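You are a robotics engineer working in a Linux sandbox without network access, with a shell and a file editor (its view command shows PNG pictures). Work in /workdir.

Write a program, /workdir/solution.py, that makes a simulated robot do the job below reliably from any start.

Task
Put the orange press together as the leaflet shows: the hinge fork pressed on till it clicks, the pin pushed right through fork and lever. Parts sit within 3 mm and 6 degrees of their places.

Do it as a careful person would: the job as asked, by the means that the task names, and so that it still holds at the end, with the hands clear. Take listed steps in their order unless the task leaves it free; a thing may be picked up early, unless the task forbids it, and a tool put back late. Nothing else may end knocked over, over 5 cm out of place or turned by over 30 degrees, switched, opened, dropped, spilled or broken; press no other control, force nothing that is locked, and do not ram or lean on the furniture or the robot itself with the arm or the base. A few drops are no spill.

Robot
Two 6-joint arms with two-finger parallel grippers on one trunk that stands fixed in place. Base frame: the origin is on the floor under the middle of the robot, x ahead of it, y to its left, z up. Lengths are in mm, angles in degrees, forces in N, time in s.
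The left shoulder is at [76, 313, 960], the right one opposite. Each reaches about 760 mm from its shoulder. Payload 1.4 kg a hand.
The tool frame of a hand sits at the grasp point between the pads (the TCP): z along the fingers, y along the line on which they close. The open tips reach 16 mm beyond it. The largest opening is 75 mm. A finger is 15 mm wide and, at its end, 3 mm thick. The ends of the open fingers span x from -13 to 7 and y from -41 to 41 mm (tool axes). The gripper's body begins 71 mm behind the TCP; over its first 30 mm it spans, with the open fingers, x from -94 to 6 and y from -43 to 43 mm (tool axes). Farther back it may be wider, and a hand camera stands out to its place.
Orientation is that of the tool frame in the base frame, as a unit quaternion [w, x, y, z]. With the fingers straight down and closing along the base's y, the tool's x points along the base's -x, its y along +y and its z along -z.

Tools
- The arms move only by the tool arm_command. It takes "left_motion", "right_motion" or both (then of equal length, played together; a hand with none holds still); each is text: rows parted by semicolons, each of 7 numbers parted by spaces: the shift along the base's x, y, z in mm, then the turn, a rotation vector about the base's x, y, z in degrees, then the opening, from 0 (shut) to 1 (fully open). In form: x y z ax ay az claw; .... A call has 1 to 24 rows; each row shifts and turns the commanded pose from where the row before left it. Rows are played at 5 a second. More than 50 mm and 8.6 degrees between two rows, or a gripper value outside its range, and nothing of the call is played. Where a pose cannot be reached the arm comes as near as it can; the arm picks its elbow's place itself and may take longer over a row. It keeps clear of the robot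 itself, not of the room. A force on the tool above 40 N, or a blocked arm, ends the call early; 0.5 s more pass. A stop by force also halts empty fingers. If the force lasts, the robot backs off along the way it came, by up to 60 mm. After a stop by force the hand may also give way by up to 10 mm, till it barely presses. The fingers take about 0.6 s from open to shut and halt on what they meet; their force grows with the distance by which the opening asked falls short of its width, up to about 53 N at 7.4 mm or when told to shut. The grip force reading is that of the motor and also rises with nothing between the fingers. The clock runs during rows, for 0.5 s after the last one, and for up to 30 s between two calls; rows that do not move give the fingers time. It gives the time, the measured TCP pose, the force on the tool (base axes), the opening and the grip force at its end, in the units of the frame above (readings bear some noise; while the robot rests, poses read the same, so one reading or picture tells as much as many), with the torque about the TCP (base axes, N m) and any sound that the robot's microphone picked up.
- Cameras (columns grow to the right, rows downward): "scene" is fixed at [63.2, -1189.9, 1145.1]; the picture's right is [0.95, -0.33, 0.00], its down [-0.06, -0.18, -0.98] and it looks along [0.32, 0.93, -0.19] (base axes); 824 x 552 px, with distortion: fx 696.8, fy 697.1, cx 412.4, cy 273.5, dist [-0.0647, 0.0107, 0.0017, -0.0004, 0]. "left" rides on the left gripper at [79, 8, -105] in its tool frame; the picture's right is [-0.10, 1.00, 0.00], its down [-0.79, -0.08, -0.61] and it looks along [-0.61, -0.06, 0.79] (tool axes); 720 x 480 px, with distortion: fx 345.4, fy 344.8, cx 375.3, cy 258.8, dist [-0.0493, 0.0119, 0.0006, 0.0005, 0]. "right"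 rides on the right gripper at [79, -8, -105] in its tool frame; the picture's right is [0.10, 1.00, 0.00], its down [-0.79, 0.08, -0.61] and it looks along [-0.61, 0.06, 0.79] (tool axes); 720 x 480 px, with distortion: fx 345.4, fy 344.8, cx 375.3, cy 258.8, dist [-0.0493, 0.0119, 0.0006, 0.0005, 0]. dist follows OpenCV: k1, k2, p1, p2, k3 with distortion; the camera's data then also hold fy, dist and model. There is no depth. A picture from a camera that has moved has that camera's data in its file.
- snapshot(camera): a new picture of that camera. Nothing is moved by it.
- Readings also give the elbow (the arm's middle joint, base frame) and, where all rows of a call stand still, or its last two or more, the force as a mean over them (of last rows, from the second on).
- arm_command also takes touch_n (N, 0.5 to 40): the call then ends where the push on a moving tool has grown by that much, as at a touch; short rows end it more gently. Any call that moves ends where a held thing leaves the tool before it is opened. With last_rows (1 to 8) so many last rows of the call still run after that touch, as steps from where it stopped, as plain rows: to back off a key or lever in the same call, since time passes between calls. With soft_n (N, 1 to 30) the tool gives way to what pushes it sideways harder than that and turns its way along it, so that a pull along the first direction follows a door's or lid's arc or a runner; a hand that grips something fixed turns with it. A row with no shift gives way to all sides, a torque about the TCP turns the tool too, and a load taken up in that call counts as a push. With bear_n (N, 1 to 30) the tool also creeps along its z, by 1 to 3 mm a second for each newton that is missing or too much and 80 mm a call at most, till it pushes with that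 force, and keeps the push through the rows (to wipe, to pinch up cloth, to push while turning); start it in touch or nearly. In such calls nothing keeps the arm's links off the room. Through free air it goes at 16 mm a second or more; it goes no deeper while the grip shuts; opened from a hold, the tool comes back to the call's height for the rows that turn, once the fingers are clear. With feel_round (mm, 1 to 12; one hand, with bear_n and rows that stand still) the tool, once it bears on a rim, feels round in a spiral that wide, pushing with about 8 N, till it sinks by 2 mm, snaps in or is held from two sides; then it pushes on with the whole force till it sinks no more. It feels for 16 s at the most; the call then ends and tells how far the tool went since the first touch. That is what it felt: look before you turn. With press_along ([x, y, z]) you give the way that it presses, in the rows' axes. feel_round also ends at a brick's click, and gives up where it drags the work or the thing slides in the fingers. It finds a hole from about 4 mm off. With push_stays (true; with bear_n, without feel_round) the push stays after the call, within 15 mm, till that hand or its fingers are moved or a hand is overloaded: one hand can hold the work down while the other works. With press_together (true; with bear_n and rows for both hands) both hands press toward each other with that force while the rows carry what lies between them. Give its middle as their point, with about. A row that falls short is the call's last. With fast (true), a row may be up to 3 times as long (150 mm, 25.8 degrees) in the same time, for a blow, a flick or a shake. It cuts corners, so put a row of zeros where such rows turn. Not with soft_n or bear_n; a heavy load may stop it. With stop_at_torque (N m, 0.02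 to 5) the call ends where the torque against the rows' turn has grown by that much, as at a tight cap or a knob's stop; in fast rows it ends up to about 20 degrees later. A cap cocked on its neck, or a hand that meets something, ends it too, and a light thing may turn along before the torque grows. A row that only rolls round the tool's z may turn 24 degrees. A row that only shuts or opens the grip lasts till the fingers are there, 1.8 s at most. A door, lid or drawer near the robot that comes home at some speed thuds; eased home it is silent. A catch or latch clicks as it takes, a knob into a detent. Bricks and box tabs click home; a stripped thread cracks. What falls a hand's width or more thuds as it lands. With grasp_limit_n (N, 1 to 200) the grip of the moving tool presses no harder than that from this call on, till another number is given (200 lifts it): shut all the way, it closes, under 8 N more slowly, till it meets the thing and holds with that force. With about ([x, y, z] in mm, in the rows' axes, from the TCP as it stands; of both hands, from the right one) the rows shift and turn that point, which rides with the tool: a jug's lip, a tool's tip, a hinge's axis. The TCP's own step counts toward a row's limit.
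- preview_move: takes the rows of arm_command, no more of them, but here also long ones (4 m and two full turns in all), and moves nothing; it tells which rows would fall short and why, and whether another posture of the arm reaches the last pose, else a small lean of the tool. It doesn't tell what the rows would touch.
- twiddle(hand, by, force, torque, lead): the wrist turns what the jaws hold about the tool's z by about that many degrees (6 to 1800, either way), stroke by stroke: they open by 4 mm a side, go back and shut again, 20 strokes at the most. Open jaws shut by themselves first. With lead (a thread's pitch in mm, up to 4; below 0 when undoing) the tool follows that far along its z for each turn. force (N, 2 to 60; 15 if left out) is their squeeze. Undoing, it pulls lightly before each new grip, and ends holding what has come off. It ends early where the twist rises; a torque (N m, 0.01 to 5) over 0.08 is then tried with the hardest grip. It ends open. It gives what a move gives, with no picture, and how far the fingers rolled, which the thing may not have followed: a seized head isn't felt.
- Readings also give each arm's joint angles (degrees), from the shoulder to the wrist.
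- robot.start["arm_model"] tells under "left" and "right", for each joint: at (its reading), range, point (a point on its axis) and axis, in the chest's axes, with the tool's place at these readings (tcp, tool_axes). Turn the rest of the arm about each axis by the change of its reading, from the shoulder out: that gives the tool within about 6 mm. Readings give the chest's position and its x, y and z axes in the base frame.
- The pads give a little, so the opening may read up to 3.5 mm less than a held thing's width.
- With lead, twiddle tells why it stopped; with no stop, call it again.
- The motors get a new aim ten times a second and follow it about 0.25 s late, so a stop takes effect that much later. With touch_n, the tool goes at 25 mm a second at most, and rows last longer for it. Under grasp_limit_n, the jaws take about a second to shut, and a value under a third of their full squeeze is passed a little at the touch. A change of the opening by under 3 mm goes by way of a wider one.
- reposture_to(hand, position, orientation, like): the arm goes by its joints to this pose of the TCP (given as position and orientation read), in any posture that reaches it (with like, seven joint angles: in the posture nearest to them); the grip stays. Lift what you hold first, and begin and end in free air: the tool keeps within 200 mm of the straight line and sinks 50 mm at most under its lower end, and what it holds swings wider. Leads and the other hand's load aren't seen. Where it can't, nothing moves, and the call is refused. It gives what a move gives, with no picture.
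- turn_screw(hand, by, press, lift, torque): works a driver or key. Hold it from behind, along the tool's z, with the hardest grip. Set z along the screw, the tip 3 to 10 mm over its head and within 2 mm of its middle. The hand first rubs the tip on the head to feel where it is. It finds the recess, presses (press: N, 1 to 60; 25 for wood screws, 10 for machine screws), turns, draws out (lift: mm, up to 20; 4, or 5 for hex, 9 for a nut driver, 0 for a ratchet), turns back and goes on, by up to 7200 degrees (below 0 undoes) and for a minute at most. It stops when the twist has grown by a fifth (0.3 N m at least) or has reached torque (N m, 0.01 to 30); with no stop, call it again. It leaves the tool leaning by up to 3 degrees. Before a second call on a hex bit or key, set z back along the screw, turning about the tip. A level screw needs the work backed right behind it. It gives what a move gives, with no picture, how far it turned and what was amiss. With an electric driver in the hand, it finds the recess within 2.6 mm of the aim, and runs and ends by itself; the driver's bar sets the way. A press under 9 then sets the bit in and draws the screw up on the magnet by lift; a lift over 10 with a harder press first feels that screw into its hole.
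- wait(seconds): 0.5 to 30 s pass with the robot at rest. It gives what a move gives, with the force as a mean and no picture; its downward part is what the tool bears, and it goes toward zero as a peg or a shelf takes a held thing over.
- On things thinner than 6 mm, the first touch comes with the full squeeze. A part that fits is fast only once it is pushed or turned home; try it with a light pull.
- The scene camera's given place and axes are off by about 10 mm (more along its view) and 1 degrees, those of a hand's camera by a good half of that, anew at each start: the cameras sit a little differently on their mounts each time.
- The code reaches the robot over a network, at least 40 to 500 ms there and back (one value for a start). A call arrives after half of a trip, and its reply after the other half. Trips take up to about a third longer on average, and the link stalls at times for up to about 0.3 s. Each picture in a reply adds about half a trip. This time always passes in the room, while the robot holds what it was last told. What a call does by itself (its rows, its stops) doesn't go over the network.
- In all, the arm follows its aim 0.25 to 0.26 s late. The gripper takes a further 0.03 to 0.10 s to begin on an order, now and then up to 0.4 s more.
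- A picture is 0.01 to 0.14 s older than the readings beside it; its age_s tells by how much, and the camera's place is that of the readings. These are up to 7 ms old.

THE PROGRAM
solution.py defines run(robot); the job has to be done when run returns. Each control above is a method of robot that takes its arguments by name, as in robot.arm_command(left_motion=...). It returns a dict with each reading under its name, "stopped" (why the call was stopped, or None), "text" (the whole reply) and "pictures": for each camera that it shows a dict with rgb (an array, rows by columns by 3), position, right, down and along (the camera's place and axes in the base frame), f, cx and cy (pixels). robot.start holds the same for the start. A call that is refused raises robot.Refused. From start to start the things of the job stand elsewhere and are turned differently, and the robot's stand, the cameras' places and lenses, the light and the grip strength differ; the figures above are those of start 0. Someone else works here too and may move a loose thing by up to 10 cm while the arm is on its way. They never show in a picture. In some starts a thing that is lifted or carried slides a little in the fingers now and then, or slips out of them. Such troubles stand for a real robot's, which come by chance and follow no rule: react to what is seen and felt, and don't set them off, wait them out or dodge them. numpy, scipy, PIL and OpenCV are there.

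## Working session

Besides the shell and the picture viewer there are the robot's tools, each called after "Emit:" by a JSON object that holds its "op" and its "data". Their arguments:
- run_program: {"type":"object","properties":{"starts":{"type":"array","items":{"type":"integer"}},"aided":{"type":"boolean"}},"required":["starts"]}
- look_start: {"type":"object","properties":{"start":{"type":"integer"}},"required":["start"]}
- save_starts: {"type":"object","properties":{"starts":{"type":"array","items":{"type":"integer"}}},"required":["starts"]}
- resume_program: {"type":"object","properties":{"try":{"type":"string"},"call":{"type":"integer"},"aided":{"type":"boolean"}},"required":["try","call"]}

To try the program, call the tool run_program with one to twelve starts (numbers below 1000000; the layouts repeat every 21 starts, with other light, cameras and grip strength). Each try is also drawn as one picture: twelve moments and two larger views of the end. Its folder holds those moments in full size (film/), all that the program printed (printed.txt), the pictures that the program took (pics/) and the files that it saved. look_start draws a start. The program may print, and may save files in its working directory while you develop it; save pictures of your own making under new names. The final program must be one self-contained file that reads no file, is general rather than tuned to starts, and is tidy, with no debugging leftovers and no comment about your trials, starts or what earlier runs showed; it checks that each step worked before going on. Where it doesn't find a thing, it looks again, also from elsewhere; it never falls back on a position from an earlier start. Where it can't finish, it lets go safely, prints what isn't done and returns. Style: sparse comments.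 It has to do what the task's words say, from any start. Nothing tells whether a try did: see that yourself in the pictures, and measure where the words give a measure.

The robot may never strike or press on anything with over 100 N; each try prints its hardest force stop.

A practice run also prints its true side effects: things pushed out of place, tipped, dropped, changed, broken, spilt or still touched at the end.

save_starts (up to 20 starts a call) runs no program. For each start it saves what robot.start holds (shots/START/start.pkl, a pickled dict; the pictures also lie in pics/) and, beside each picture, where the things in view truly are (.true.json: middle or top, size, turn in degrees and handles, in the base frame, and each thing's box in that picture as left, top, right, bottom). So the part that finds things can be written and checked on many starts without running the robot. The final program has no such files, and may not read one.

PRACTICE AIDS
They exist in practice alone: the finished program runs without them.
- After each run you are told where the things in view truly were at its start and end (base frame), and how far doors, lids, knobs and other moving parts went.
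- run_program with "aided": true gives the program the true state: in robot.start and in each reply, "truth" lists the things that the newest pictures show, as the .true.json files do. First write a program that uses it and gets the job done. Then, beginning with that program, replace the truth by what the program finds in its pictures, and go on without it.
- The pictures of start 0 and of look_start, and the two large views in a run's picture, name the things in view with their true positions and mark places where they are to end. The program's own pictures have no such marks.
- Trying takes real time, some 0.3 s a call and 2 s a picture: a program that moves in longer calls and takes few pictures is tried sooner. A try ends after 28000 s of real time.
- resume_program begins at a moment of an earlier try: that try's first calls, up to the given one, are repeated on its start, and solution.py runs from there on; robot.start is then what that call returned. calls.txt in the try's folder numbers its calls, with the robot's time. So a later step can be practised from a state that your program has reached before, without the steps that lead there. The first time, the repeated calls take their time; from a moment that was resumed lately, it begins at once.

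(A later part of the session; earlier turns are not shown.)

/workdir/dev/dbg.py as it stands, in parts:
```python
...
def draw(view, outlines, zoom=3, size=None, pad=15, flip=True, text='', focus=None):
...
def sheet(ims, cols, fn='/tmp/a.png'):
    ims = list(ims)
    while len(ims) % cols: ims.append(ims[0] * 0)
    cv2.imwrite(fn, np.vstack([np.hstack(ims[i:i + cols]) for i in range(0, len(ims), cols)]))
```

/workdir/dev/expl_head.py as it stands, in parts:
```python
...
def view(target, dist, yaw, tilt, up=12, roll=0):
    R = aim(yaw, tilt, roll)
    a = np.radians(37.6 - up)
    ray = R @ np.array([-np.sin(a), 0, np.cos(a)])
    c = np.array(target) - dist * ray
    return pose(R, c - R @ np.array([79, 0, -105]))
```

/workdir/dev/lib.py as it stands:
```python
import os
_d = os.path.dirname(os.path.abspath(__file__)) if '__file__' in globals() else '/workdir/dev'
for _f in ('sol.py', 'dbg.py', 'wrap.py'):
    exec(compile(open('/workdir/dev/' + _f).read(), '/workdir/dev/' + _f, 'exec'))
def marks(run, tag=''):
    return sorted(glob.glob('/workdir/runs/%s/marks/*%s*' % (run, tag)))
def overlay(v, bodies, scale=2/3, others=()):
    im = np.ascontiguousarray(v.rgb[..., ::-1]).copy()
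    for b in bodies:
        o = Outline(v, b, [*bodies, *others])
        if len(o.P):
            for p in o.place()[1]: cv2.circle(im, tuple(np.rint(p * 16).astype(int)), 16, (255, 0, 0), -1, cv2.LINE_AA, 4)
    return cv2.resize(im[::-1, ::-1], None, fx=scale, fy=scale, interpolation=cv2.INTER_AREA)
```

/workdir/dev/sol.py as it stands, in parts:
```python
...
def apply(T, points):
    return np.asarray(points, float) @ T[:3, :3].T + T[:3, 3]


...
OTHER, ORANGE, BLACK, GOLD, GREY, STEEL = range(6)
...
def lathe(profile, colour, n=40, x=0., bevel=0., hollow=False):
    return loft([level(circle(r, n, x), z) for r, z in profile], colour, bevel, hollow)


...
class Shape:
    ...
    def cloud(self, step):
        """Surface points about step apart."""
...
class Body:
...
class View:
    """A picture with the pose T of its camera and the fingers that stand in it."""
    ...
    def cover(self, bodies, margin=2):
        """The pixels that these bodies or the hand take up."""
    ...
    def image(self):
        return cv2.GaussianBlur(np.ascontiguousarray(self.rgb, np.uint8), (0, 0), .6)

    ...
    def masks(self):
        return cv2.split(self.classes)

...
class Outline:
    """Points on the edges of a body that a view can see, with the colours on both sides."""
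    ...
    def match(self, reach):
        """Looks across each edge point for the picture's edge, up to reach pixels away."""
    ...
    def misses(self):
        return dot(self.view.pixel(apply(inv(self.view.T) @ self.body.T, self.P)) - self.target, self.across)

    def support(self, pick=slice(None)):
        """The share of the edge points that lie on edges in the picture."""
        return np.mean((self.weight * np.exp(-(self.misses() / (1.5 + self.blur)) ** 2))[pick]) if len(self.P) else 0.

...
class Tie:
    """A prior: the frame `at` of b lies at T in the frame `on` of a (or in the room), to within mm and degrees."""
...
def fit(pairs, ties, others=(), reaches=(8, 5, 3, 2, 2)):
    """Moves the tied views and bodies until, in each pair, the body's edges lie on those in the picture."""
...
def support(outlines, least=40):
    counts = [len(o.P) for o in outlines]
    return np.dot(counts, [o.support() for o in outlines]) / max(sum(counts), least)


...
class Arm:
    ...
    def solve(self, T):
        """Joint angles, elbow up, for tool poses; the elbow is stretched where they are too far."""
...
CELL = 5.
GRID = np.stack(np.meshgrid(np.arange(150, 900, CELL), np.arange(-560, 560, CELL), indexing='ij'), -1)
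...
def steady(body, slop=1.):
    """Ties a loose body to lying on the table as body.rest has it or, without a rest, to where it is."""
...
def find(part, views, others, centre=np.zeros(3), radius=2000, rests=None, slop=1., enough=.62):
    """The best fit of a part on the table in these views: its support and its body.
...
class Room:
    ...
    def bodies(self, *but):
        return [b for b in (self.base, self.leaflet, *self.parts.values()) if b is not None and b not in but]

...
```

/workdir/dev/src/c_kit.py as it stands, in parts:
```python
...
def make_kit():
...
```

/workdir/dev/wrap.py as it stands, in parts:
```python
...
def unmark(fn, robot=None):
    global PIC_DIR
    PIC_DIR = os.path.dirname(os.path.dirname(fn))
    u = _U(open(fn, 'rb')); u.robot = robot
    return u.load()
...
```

View /tmp/a.png

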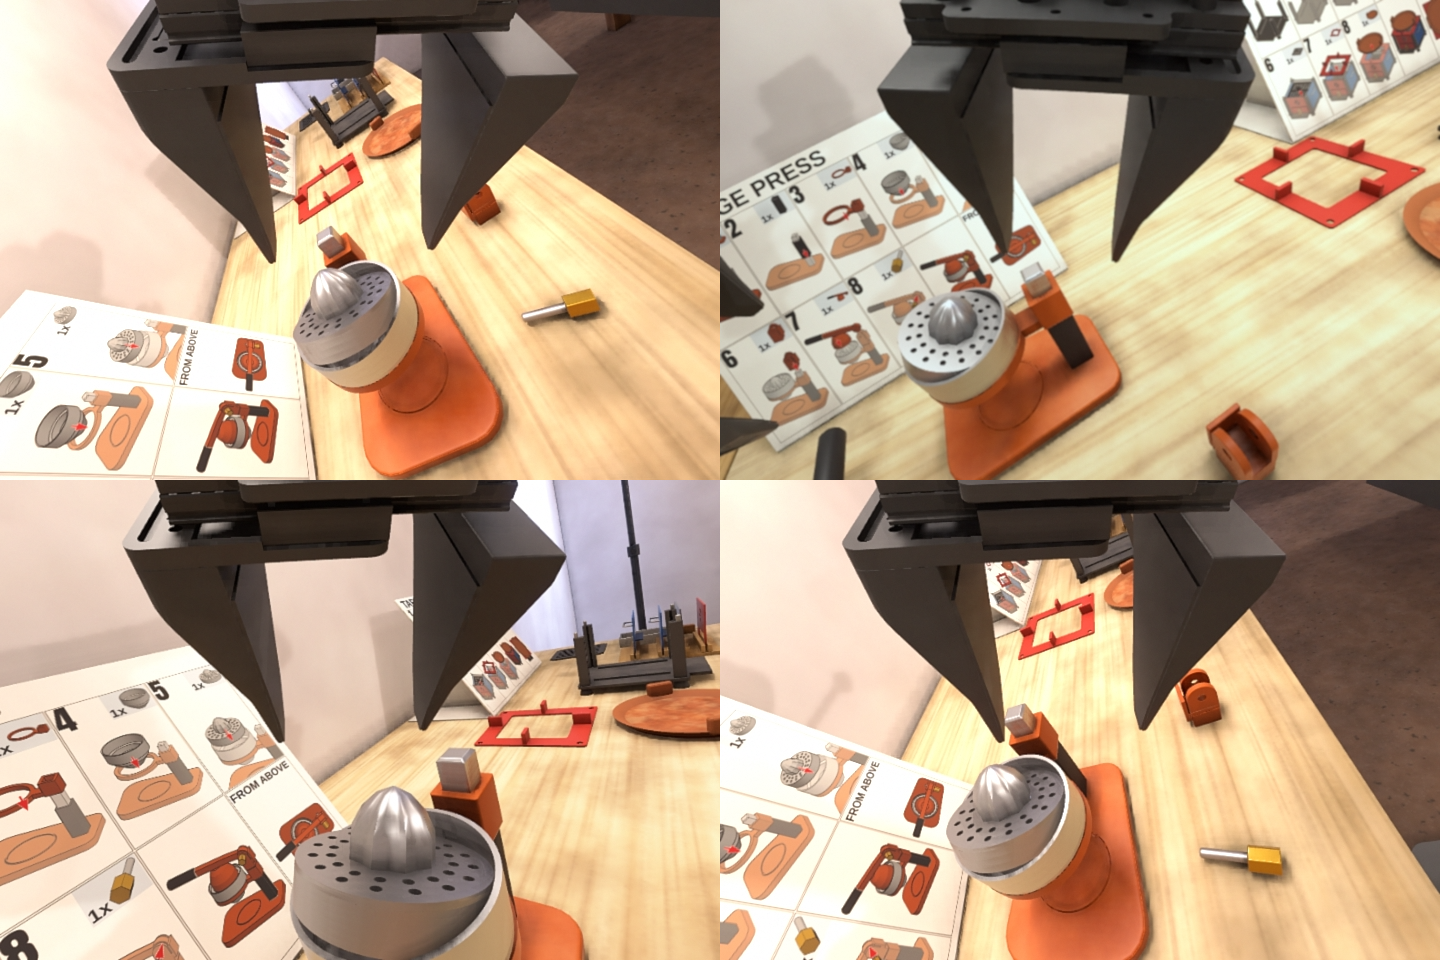

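```bash
cd /workdir/dev; cat > t25.py <<'E'
exec(open('/workdir/dev/lib.py').read())
kit=make_kit()
def fill(view, body, others, image):
    own = view.cover([body], 0) > 0
    own &= view.cover(others, 1) == 0
    own = cv2.erode(own.astype(np.uint8), np.ones((3,3))) > 0
    return image[own].mean() / 255 if own.sum() > 20 else -1
ims=[]
for run in sys.argv[2:]:
  for m in marks(run,'seek')[::int(sys.argv[1])]:
    job,views,place=unmark(m); t=time.time(); name=m.split('_')[-2]; part=kit[name]; others=job.bodies()
    s,b=find(part,views,others,place,330)
    if b is None or s<.45: continue
    mid=apply(b.T,b.shape.middle); cell=np.clip(np.rint((mid[:2]-GRID[0,0])/CELL).astype(int),0,np.array(job.margin.shape)-1)
    print(len(ims),run[-1],m[-22:-4],len(views),'%.2f'%s,mid,b.T[2,:3],b.rest is None,'margin %.0f'%job.margin[tuple(cell)],
      'own',np.array([100*fill(v,b,others,v.masks[part.colour-1]) for v in views]),'wood',np.array([100*fill(v,b,others,v.wood) for v in views]),[len(Outline(v,b,others).P) for v in views],flush=True)
    v=max(views,key=lambda v:len(Outline(v,b,others).P)); o=Outline(v,b,others); o.match(2); ims.append(draw(v,[o],size=200,pad=25,text='%d %.2f'%(len(ims),s)))
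sheet(ims,8,'/tmp/a.png')
E
timeout 560 python t25.py 2 026_start0 026_start1 026_start2 026_start4 2>&1 | cut -c1-190
```

```text
0 0 seek_strainer_c217 1 0.54 [ 729.9 -316.9  782.9] [ 1.  0. -0.] False margin 81 own [40.8] wood [60.] [39]
1 0 seek_strainer_c230 3 0.56 [ 760.5 -486.9  761.8] [ 0.6 -0.  -0.8] False margin 14 own [-100.    25.9   58.6] wood [-100.    74.    41.1] [0, 52, 58]
2 0 seek_strainer_c238 2 0.47 [ 772.1 -570.8  783. ] [ 1.  0. -0.] False margin 0 own [71.1 77. ] wood [21.1 16.3] [112, 143]
3 0 seek_strainer_c258 3 0.50 [662.8 117.  761.7] [ 0.6 -0.  -0.8] False margin 35 own [-100.  -100.    51.7] wood [-100. -100.  100.] [0, 0, 66]
4 0 seek_strainer_c262 3 0.51 [719.   94.2 790.2] [-0.5 -0.1  0.9] True margin 14 own [-100.    0. -100.] wood [-100.  100. -100.] [67, 48, 76]
5 0 seek_strainer_c270 3 0.56 [622.  174.6 782.9] [ 1.  0. -0.] False margin 86 own [-100.   100.     8.2] wood [-100.    53.1   95.7] [0, 39, 148]
6 0 seek_strainer_c279 3 0.56 [763.2 301.2 783. ] [ 1.  0. -0.] False margin 0 own [ 3.2 73.6  0. ] wood [ 96.8  45.1 100. ] [42, 88, 6]
7 1 12_seek_sleeve_c77 1 0.50 [189.3 289.9 753.3] [ 1. -0. -0.] False margin 0 own [99.6] wood [0.] [57]
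8 1 14_seek_sleeve_c81 3 0.50 [189.3 289.9 753.3] [ 1. -0. -0.] False margin 0 own [99.6 30.5 97.7] wood [0. 0. 0.] [57, 56, 48]
9 1 18_seek_sleeve_c89 3 0.57 [439.9 157.4 753.3] [ 1. -0.  0.] False margin 96 own [-100.    97.2   19.5] wood [-100.     0.    78.4] [0, 26, 77]
10 1 2_seek_sleeve_c110 2 0.64 [200.5 145.6 753.3] [1. 0. 0.] False margin 0 own [-100.    99.4] wood [-100.    0.] [0, 54]
11 1 7_seek_sleeve_c118 3 0.61 [471.6 154.1 760.5] [-0.1  0.   1. ] True margin 91 own [-100.    21.5   90.7] wood [-100.    76.9    2.2] [0, 5, 32]
12 1 3_seek_sleeve_c148 2 0.58 [199.9 158.  753.4] [1. 0. 0.] False margin 0 own [-100.    98.5] wood [-100.    0.] [0, 66]
13 1 6_seek_sleeve_c152 2 0.47 [ 204.5 -152.7  753.3] [1. 0. 0.] False margin 0 own [81.4 68.1] wood [8.8 1.7] [16, 17]
14 2 seek_strainer_c241 3 0.76 [658.5 129.1 761.7] [ 0.6  0.  -0.8] False margin 29 own [-100.    64.8    0. ] wood [-100.    32.6   92.4] [0, 93, 3]
15 2 seek_strainer_c245 1 0.92 [657.8 131.5 760.4] [ 0.6  0.  -0.8] False margin 29 own [97.4] wood [1.8] [90]
16 4 007_seek_ring_c146 3 0.84 [627.8 -42.8 766.9] [-0.1 -0.2  1. ] True margin 25 own [99.7 98.5 98. ] wood [0.3 1.5 1.9] [143, 212, 374]
17 4 6_seek_funnel_c247 3 0.47 [588.6 -81.2 777.7] [ 1.   0.1 -0. ] True margin 38 own [  15.2 -100.    67.2] wood [ 100.  -100.    51.2] [82, 0, 34]
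18 4 0_seek_funnel_c256 3 0.57 [716.6 151.4 775. ] [1. 0. 0.] True margin 0 own [  69.1 -100.  -100. ] wood [  31.8 -100.  -100. ] [60, 23, 47]
19 4 3_seek_funnel_c261 2 0.48 [ 646.4 -157.8  770.3] [0.6 0.  0.8] False margin 111 own [-100.    99.9] wood [-100.     0.1] [0, 49]
20 4 6_seek_funnel_c269 1 0.49 [ 686.8 -513.6  770.3] [ 0.6 -0.   0.8] False margin 24 own [33.2] wood [63.8] [60]
21 4 8_seek_funnel_c274 3 0.46 [ 755.6 -521.5  770.9] [ 0.  0. -1.] False margin 0 own [  98.1   75.5 -100. ] wood [   1.9   17.5 -100. ] [16, 166, 0]
22 4 2_seek_funnel_c282 3 0.45 [638.4 172.4 787. ] [ 1. -0. -0.] False margin 34 own [-100.    50.7 -100. ] wood [-100.    48.4 -100. ] [0, 108, 0]
23 4 48_seek_lever_c455 3 0.80 [399.2 186.4 763.4] [-0.   0.9 -0.5] False margin 91 own [ 7.8 89.7 70.3] wood [1.8 1.8 0.4] [43, 134, 266]
```

View /tmp/a.png

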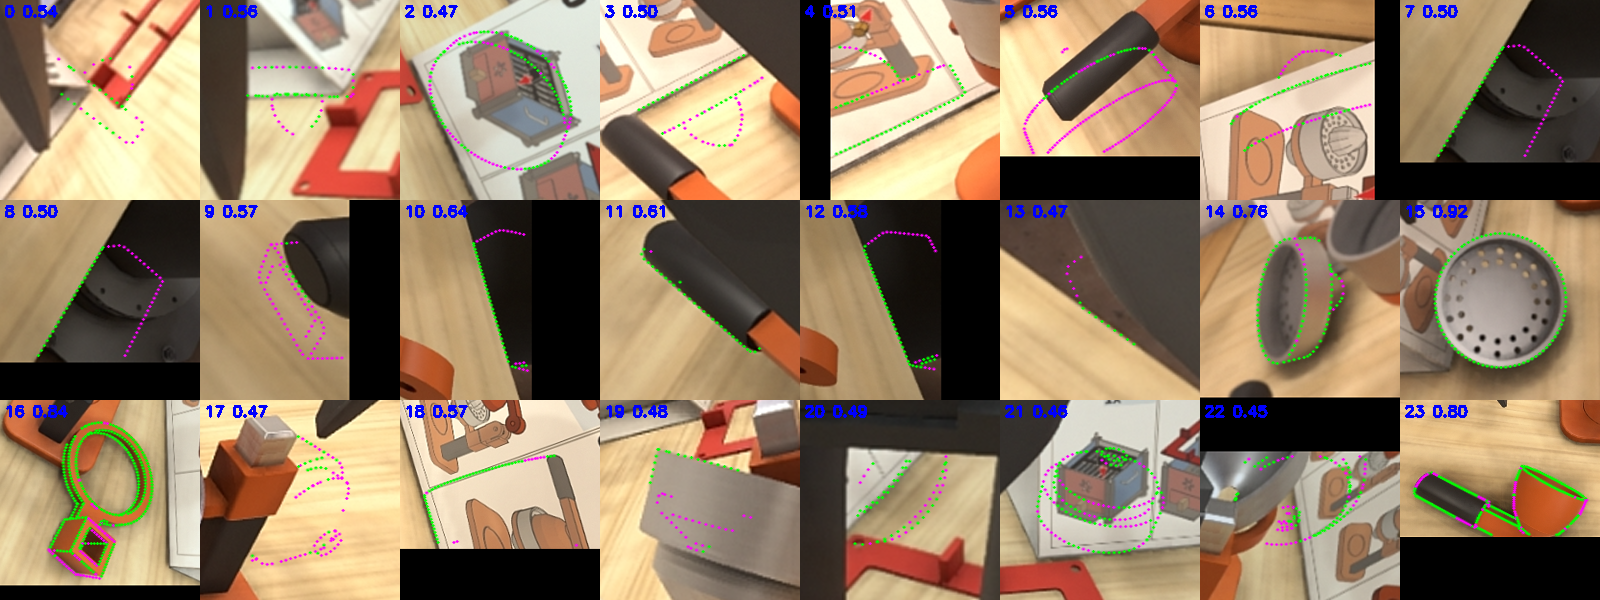

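```bash
cd /workdir/dev; cat > t26.py <<'E'
exec(open('/workdir/dev/lib.py').read())
kit=make_kit()
def feats(b, views, others):
    poses=[v.T for v in views]; T=b.T
    outs,_=fit([(v,b) for v in views],[steady(b)]+[Tie(v,2,.5) for v in views],others,(3,2,2))
    A,B,whole=np.zeros((3,3)),np.zeros((3,3)),0; bal=[]
    for o in outs:
        if not len(o.P): continue
        w=o.weight*np.exp(-(o.misses()/(1.5+o.blur))**2); n=o.across
        a,bb=n.T@n+4*np.eye(2),(n*w[:,None]).T@n
        bal.append((len(o.P),np.linalg.eigvals(np.linalg.solve(a,bb)).real.min()))
        bare=View(o.view.picture,o.view.T); bare.rgb=None
        whole=max(whole,len(o.P)/max(len(Outline(bare,b,margin=-2000).P),1))
    for v,P in zip(views,poses): v.T=P
    bal=np.array(bal); pen=min(cKDTree(apply(o.T,o.shape.cloud(4))).query(apply(b.T,b.shape.cloud(6)))[0].min() for o in others)
    return 'sup %.2f bal %.2f whole %.2f gap %.1f'%(support(outs),bal[:,0]@bal[:,1]/bal[:,0].sum(),whole,pen)
for run in sys.argv[2:]:
  for m in marks(run,'seek')[::int(sys.argv[1])]:
    job,views,place=unmark(m); t=time.time(); name=m.split('_')[-2]; part=kit[name]; others=job.bodies()
    s,b=find(part,views,others,place,330)
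    if b is None or s<.45: continue
    mid=apply(b.T,b.shape.middle)
    print(run[2:],m.split('seek_')[1][:-4],len(views),'%.2f'%s,mid,b.T[2,:3],'F'*(b.rest is None),feats(b,views,others),flush=True)
E
(timeout 560 python t26.py 2 026_start0 026_start1 026_start2 026_start4 > /tmp/o1 2>&1 &  timeout 560 python t26.py 1 026_start3 026_start5 019_start40 020_start28 021_start30 021_start36 021_start67 022_start37 022_start88 023_start51 024_start52 024_start53 > /tmp/o2 2>&1; wait); cat /tmp/o1 /tmp/o2 | cut -c1-150
```

```text
6_start0 strainer_c217 1 0.54 [ 729.9 -316.9  782.9] [ 1.  0. -0.]  sup 0.54 bal 0.32 whole 0.72 gap 160.3
6_start0 strainer_c230 3 0.56 [ 760.5 -486.9  761.8] [ 0.6 -0.  -0.8]  sup 0.33 bal 0.15 whole 0.94 gap 339.1
6_start0 strainer_c238 2 0.47 [ 772.1 -570.8  783. ] [ 1.  0. -0.]  sup 0.40 bal 0.37 whole 1.01 gap 417.7
6_start0 strainer_c258 3 0.50 [662.8 117.  761.7] [ 0.6 -0.  -0.8]  sup 0.48 bal 0.05 whole 0.80 gap 12.9
6_start0 strainer_c262 3 0.51 [719.   94.2 790.2] [-0.5 -0.1  0.9] F sup 0.48 bal 0.42 whole 0.70 gap 0.7
6_start0 strainer_c270 3 0.56 [622.  174.6 782.9] [ 1.  0. -0.]  sup 0.24 bal 0.18 whole 0.75 gap 0.6
6_start0 strainer_c279 3 0.56 [763.2 301.2 783. ] [ 1.  0. -0.]  sup 0.46 bal 0.16 whole 0.44 gap 0.6
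6_start1 sleeve_c77 1 0.50 [189.3 289.9 753.3] [ 1. -0. -0.]  sup 0.50 bal 0.09 whole 0.53 gap 61.9
6_start1 sleeve_c81 3 0.50 [189.3 289.9 753.3] [ 1. -0. -0.]  sup 0.29 bal 0.11 whole 0.53 gap 62.2
6_start1 sleeve_c89 3 0.57 [439.9 157.4 753.3] [ 1. -0.  0.]  sup 0.27 bal 0.02 whole 0.35 gap 6.1
6_start1 sleeve_c110 2 0.64 [200.5 145.6 753.3] [1. 0. 0.]  sup 0.61 bal 0.21 whole 0.38 gap 68.4
6_start1 sleeve_c118 3 0.61 [471.6 154.1 760.5] [-0.1  0.   1. ] F sup 0.71 bal 0.22 whole 0.29 gap 0.4
6_start1 sleeve_c148 2 0.58 [199.9 158.  753.4] [1. 0. 0.]  sup 0.55 bal 0.24 whole 0.51 gap 65.2
6_start1 sleeve_c152 2 0.47 [ 204.5 -152.7  753.3] [1. 0. 0.]  sup 0.49 bal 0.15 whole 0.23 gap 60.8
6_start2 strainer_c241 3 0.76 [658.5 129.1 761.7] [ 0.6  0.  -0.8]  sup 0.71 bal 0.63 whole 0.95 gap 17.4
6_start2 strainer_c245 1 0.92 [657.8 131.5 760.4] [ 0.6  0.  -0.8]  sup 0.94 bal 0.85 whole 1.00 gap 18.9
6_start4 ring_c146 3 0.84 [627.8 -42.8 766.9] [-0.1 -0.2  1. ] F sup 0.65 bal 0.85 whole 0.99 gap 3.7
6_start4 funnel_c247 3 0.47 [588.6 -81.2 777.7] [ 1.   0.1 -0. ] F sup 0.34 bal 0.23 whole 0.45 gap 0.9
6_start4 funnel_c256 3 0.57 [716.6 151.4 775. ] [1. 0. 0.] F sup 0.62 bal 0.37 whole 0.39 gap 0.5
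6_start4 funnel_c261 2 0.48 [ 646.4 -157.8  770.3] [0.6 0.  0.8]  sup 0.42 bal 0.32 whole 0.64 gap 82.6
6_start4 funnel_c269 1 0.49 [ 686.8 -513.6  770.3] [ 0.6 -0.   0.8]  sup 0.50 bal 0.30 whole 0.36 gap 289.4
6_start4 funnel_c274 3 0.46 [ 755.6 -521.5  770.9] [ 0.  0. -1.]  sup 0.45 bal 0.40 whole 0.99 gap 349.2
6_start4 funnel_c282 3 0.45 [638.4 172.4 787. ] [ 1. -0. -0.]  sup 0.32 bal 0.31 whole 0.44 gap 9.5
6_start4 lever_c455 3 0.80 [399.2 186.4 763.4] [-0.   0.9 -0.5]  sup 0.61 bal 0.73 whole 0.84 gap 69.5
6_start3 sleeve_c67 3 0.87 [ 324.5 -231.2  753.4] [ 1.  0. -0.]  sup 0.69 bal 0.72 whole 1.02 gap 11.2
6_start3 sleeve_c69 1 0.82 [ 324.2 -230.   753.6] [ 1.  0. -0.]  sup 0.78 bal 0.71 whole 1.00 gap 11.2
6_start3 sleeve_c71 1 0.85 [ 323.7 -229.3  753.4] [ 1.  0. -0.]  sup 0.80 bal 0.74 whole 1.00 gap 12.0
6_start3 sleeve_c73 1 0.89 [ 324.3 -230.7  753.6] [1. 0. 0.]  sup 0.81 bal 0.79 whole 1.00 gap 10.4
6_start5 sleeve_c65 3 0.88 [ 662.2 -102.7  753.4] [1. 0. 0.]  sup 0.83 bal 0.78 whole 1.01 gap 14.6
9_start40 fork_c260 1 0.92 [ 462.7 -284.4  756.7] [-0.  1. -0.]  sup 0.61 bal 0.88 whole 1.00 gap 51.4
9_start40 pin_c677 1 0.63 [ 362.1 -170.1  748.9] [0. 0. 1.]  sup 0.63 bal 0.51 whole 1.01 gap 132.2
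9_start40 pin_c679 2 0.75 [ 362.  -170.   748.7] [-0. -0.  1.]  sup 0.72 bal 0.63 whole 1.01 gap 132.3
0_start28 funnel_c159 1 0.75 [232.  380.7 786.8] [ 1.  0. -0.]  sup 0.65 bal 0.43 whole 0.34 gap 159.3
0_start28 funnel_c161 2 0.64 [161.  398.1 786.7] [ 1.  0. -0.]  sup 0.17 bal 0.25 whole 0.43 gap 245.0
0_start28 funnel_c163 3 0.78 [155.4 377.2 786.8] [ 1.  0. -0.]  sup 0.52 bal 0.26 whole 0.37 gap 246.0
0_start28 funnel_c170 2 0.49 [146.8 441.6 793.7] [1.  0.1 0.1] F sup 0.56 bal 0.27 whole 0.44 gap 261.5
0_start28 funnel_c174 3 0.87 [621.5 309.8 772.5] [ 0. -0.  1.]  sup 0.17 bal 0.80 whole 0.52 gap 65.2
0_start28 pin_c450 1 0.70 [ 396.8 -167.2  749. ] [-0.  0.  1.]  sup 0.69 bal 0.47 whole 0.85 gap 126.3
0_start28 pin_c452 2 0.81 [ 396.2 -166.9  749.2] [ 0. -0.  1.]  sup 0.62 bal 0.61 whole 1.02 gap 126.8
1_start30 strainer_c266 1 0.86 [484.8 317.1 766.1] [0. 0. 1.]  sup 0.78 bal 0.76 whole 1.00 gap 48.2
1_start30 pin_c700 1 0.62 [466.8 -78.7 748.9] [0. 0. 1.]  sup 0.61 bal 0.53 whole 0.63 gap 75.8
1_start30 pin_c736 1 0.74 [417.2 -20.3 748.9] [-0. -0.  1.]  sup 0.75 bal 0.64 whole 1.00 gap 113.7
1_start30 pin_c739 2 0.68 [416.9 -20.8 748.9] [0. 0. 1.]  sup 0.63 bal 0.54 whole 0.98 gap 114.1
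1_start36 funnel_c183 1 0.87 [722.  270.5 772.4] [-0.  0.  1.]  sup 0.59 bal 0.84 whole 1.00 gap 97.0
1_start36 pin_c404 1 0.77 [376.6  -4.7 748.9] [-0. -0.  1.]  sup 0.76 bal 0.65 whole 1.00 gap 65.4
1_start36 pin_c572 1 0.74 [366.6  -2.  748.9] [ 0. -0.  1.]  sup 0.70 bal 0.65 whole 0.98 gap 75.9
1_start36 pin_c574 2 0.81 [369.9  -0.2 748.9] [-0. -0.  1.]  sup 0.43 bal 0.49 whole 1.02 gap 72.1
1_start67 ring_c103 1 0.96 [ 692.7 -215.9  754.8] [ 0. -0.  1.]  sup 0.29 bal 0.91 whole 1.01 gap 77.3
2_start37 lever_c289 1 0.90 [384.5 115.6 776. ] [ 0. -0.  1.]  sup 0.91 bal 0.84 whole 0.96 gap 101.1
2_start88 lever_c340 1 0.84 [468.8 236.8 776.6] [-0. -0.  1.]  sup 0.74 bal 0.68 whole 0.77 gap 78.7
2_start88 pin_c413 1 0.61 [ 439.  -112.5  749. ] [ 0. -0.  1.]  sup 0.62 bal 0.52 whole 0.98 gap 85.7
2_start88 pin_c415 2 0.71 [ 437.8 -112.9  748.6] [ 0. -0.  1.]  sup 0.52 bal 0.58 whole 0.98 gap 84.6
3_start51 ring_c102 1 0.93 [ 570.9 -293.   759.3] [ 0. -0.  1.]  sup 0.54 bal 0.88 whole 0.99 gap 44.4
4_start52 lever_c309 1 0.78 [487.1 218.6 762.7] [-0.   0.9 -0.5]  sup 0.76 bal 0.72 whole 0.98 gap 44.8
4_start52 lever_c311 1 0.80 [487.5 218.6 763. ] [-0.   0.9 -0.5]  sup 0.76 bal 0.76 whole 1.00 gap 44.5
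4_start52 lever_c313 1 0.79 [487.7 221.6 762.3] [-0.   0.9 -0.5]  sup 0.79 bal 0.74 whole 1.00 gap 43.9
4_start52 lever_c315 1 0.79 [487.2 220.6 762.8] [-0.   0.9 -0.5]  sup 0.74 bal 0.75 whole 0.95 gap 45.0
4_start53 fork_c246 1 0.89 [ 496.6 -237.8  768.4] [-0. -0.  1.]  sup 0.79 bal 0.85 whole 0.99 gap 97.9
```

```bash
cd /workdir/dev; cp -r src old/src_v7; cat ed.py; sed -n 1,95p src/b_mesh.py; sed -n 98,100p src/a_geo.py; cat tplan.py | head -40
```

```text
def _p(f): return '/workdir/dev/src/'+f+('' if f.endswith('.py') else '.py')
def sub(f,a,b,n=1):
    s=open(_p(f)).read(); assert s.count(a)==n,(f,a,s.count(a)); open(_p(f),'w').write(s.replace(a,b))
def cut(f,a,b,new):
    """Replaces from a up to (not including) b; b None = the end."""
    s=open(_p(f)).read(); assert s.count(a)==1,(f,a,s.count(a)); i=s.index(a); j=len(s) if b is None else s.index(b,i+1)
    open(_p(f),'w').write(s[:i]+new+s[j:])


# ---------------------------------------------------------------- meshes

OTHER, ORANGE, BLACK, GOLD, GREY, STEEL = range(6)
PAINTED = (ORANGE, BLACK, GOLD, GREY)


def loft(rings, colour, bevel=0., hollow=False):
    """A closed surface through rings of points: capped, or joined end to end if hollow."""
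    rings = np.array(rings, float)
    k, n = rings.shape[:2]
    i, j = [g.ravel() for g in np.mgrid[:k - 1 + hollow, :n]]
    a, b, c, d = i * n + j, i * n + (j + 1) % n, (i + 1) % k * n + (j + 1) % n, (i + 1) % k * n + j
    faces = [np.c_[a, b, c], np.c_[a, c, d]]
    if not hollow:
        j = np.arange(1, n - 1)
        faces += [np.c_[0 * j, j + 1, j], np.c_[0 * j, j, j + 1] + (k - 1) * n]
    V, F = rings.reshape(-1, 3), np.vstack(faces)
    return V, F if np.linalg.det(V[F]).sum() > 0 else F[:, ::-1], colour, bevel


def level(outline, z):
    return np.c_[outline, np.full(len(outline), z)]


def circle(r, n=40, x=0., y=0.):
    a = np.arange(n) * 2 * np.pi / n
    return np.c_[x + r * np.cos(a), y + r * np.sin(a)]


def rect(x0, x1, y0, y1):
    return np.array([[x0, y0], [x1, y0], [x1, y1], [x0, y1]], float)


def square(side):
    return rect(-side / 2, side / 2, -side / 2, side / 2)


def rounded(corners, radii, n=6):
    out = []
    for a, b, c, r in zip(np.roll(corners, 1, 0), corners, np.roll(corners, -1, 0), radii):
        u, v = unit(b - a), unit(c - b)
        m, k = np.array([u[1], -u[0]]), np.array([v[1], -v[0]])
        t = np.arctan2(m[1], m[0]) + np.linspace(0, np.arccos(u @ v), n)
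        out.append(b - r * (m + k) / (1 + m @ k) + r * np.c_[np.cos(t), np.sin(t)])
    return np.vstack(out)


def prism(outline, z0, z1, colour, bevel=0., hole=None):
    rings = [level(outline, z0), level(outline, z1)]
    if hole is not None:
        rings += [level(hole, z1), level(hole, z0)]
    return loft(rings, colour, bevel, hole is not None)


def lathe(profile, colour, n=40, x=0., bevel=0., hollow=False):
    return loft([level(circle(r, n, x), z) for r, z in profile], colour, bevel, hollow)


def moved(piece, T):
    return (apply(T, piece[0]), piece[1][:, ::int(np.sign(np.linalg.det(T)))], *piece[2:])


class Shape:
    def __init__(self, *pieces):
        first = np.cumsum([0] + [len(p[0]) for p in pieces])
        self.V = np.vstack([p[0] for p in pieces])
        self.F = np.vstack([p[1] + o for p, o in zip(pieces, first)])
        self.colour, bevel = [np.concatenate([np.full(len(p[1]), p[k]) for p in pieces]) for k in (2, 3)]
        a, b, c = self.V[self.F].transpose(1, 0, 2)
        self.area = norm(cross(b - a, c - a), axis=1) / 2
        self.N = unit(cross(b - a, c - a))
        self.level = dot(self.N, a)
        ends = np.stack([self.F, np.roll(self.F, -1, 1)], -1).reshape(-1, 2)
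        pairs = np.argsort(ends.min(1) * len(self.V) + ends.max(1), kind='stable').reshape(-1, 2)
        bend = dot(self.N[pairs[:, 0] // 3], self.N[pairs[:, 1] // 3])
        pairs, bend = pairs[bend < .9999], bend[bend < .9999]
        self.E, self.sides = ends[pairs[:, 0]], pairs // 3
        self.along = unit(self.V[self.E[:, 1]] - self.V[self.E[:, 0]])
        self.convex = dot(cross(*self.N[self.sides].transpose(1, 0, 2)), self.along) > 0
        self.crease = bend < .75
        self.bevel = bevel[self.sides[:, 0]] * (self.crease & self.convex)
        self.middle = (self.V.min(0) + self.V.max(0)) / 2
        self.radius = norm(self.V - self.middle, axis=1).max()

    @lru_cache(maxsize=None)
    def cloud(self, step):
        """Surface points about step apart."""
        rng = np.random.default_rng(0)
        n = int(8 * self.area.sum() / step ** 2)
        tri = self.V[self.F[rng.choice(len(self.F), n, p=self.area / self.area.sum())]]
        P = np.vstack([self.V, (tri * rng.dirichlet([1, 1, 1], n)[..., None]).sum(1)])
        P = P[np.argsort(-norm(P - self.middle, axis=1))]
        return P[np.unique(np.floor(P / step), axis=0, return_index=True)[1]]
def aim(yaw, tilt=0, roll=0):
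    """Fingers down, leaning by tilt toward the heading yaw, then rolled."""
    return rot(Z, yaw) @ rot(Y, -tilt) @ np.diag([-1., 1., -1.]) @ rot(Z, roll)
exec(open('/workdir/dev/lib.py').read())
import sys,json,pickle
NAMES={'column sleeve':'sleeve','ring bracket':'ring','juice funnel':'funnel','cone strainer':'strainer','press lever':'lever','hinge pin':'pin','hinge fork':'fork'}
def truth(k,kit):
    th={}
    for f in glob.glob(f'/workdir/shots/{k}/pics/*.true.json'):
        for t in json.load(open(f))['things']: th[t['name']]=t
    out={}
    for n,m in NAMES.items():
        if n not in th: continue
        t=th[n]; out[m]=pose(rot(Z,t['yaw']),t['centre'])@shift(-kit[m].shape.middle)
        out[m][2,3]=TABLE+kit[m].rests[0][2,3]
    if 'orange press base' in th: t=th['orange press base']; base=pose(rot(Z,t['yaw']),(*t['centre'][:2],740))
    else:
        g=np.array(th['clay griddle']['centre']); base=pose(rot(Z,-90),(g[0]+125,g[1]+482,740))
    return out,base@shift(62.5,0,0)
KIT=make_kit()
def fake(k):
    class R: start=pickle.load(open(f'/workdir/shots/{k}/start.pkl','rb'))
    job=Job(R); job.kit=KIT
    for a in job.arms: a.view=View(R.start['pictures'][a.side],a.tool@a.mount)
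    T,base=truth(k,KIT)
    job.base=Body(BASE.shape,base); job.leaflet=Body(leaflet_shape(),base@shift(-62,125,0)); job.floor=TABLE
    P=apply(inv(base),np.dstack([GRID,np.full(GRID.shape[:2],740.)]))
    job.margin=cv2.distanceTransform(((P[...,1]>-250)&(P[...,1]<300)&(P[...,0]<330)).astype(np.uint8),cv2.DIST_L2,3)*CELL
    job.parts={n:Body(KIT[n].shape,T[n],KIT[n].rests[0]) for n in T}
    return job
def plan(job,name):
    part,body=job.kit[name],job.parts[name]
    return Planner(job.arms,part,body.T,[job.goal(name)@S for S in part.alike],job.axis(name),job.obstacles(body),job.bodies(body),lambda arm:0).first_leg(job.spots(name))
if __name__=='__main__':
  moved_n=int(sys.argv[1]); rng=np.random.default_rng(0)
  for k in map(int,sys.argv[2:]):
    job=fake(k); line=f'{k} {job.base.T[:2,3]}'
    for n,p in KIT.items():
        if n in job.parts:
            body=job.parts[n]; T0=body.T
            t=time.time(); leg=plan(job,n)
            line+=f' | {n[:3]} '+('NONE' if leg is None else f'{leg.arm.side[0]} h{leg.hops} c{leg.cost:.0f} {time.time()-t:.0f}s')
            tree=cKDTree(job.obstacles(body)); bad=[]
```

```bash
cd /workdir/dev; cat > t27.py <<'E'
exec(open('/workdir/dev/lib.py').read())
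kit=make_kit(); part=kit['strainer']
ms=marks('026_start2','seek')
job,views,place=unmark(ms[-1]); others=job.bodies()
s,b=find(part,views,others,place,330); v=views[-1]
def shape(r,d):
    cone = [(19.5, 19.1), (19.4, 28), (16.3, 37), (9.2, 45.5), (.5, 50.5)]
    return Shape(lathe([(.5,d),(r,d),(r,0),(43,0),(43,19.1),(.5,19.1)],STEEL,48,bevel=.3), lathe(cone, STEEL, 20))
ims=[]
for r,d in ((39.5,16),(40.3,16),(41,16),(40.3,13)):
    c=Body(shape(r,d),b.T,b.rest); o=Outline(v,c,others); o.match(2); print(r,d,o.support(),len(o.P)); ims.append(draw(v,[o],size=480,pad=8,text='%s %s'%(r,d)))
sheet(ims,2)
E
python t27.py
```

```text
39.5 16 0.8392976619937135 244
40.3 16 0.6932157079572296 247
41 16 0.6482178853162092 205
40.3 13 0.6637147854623358 246
```

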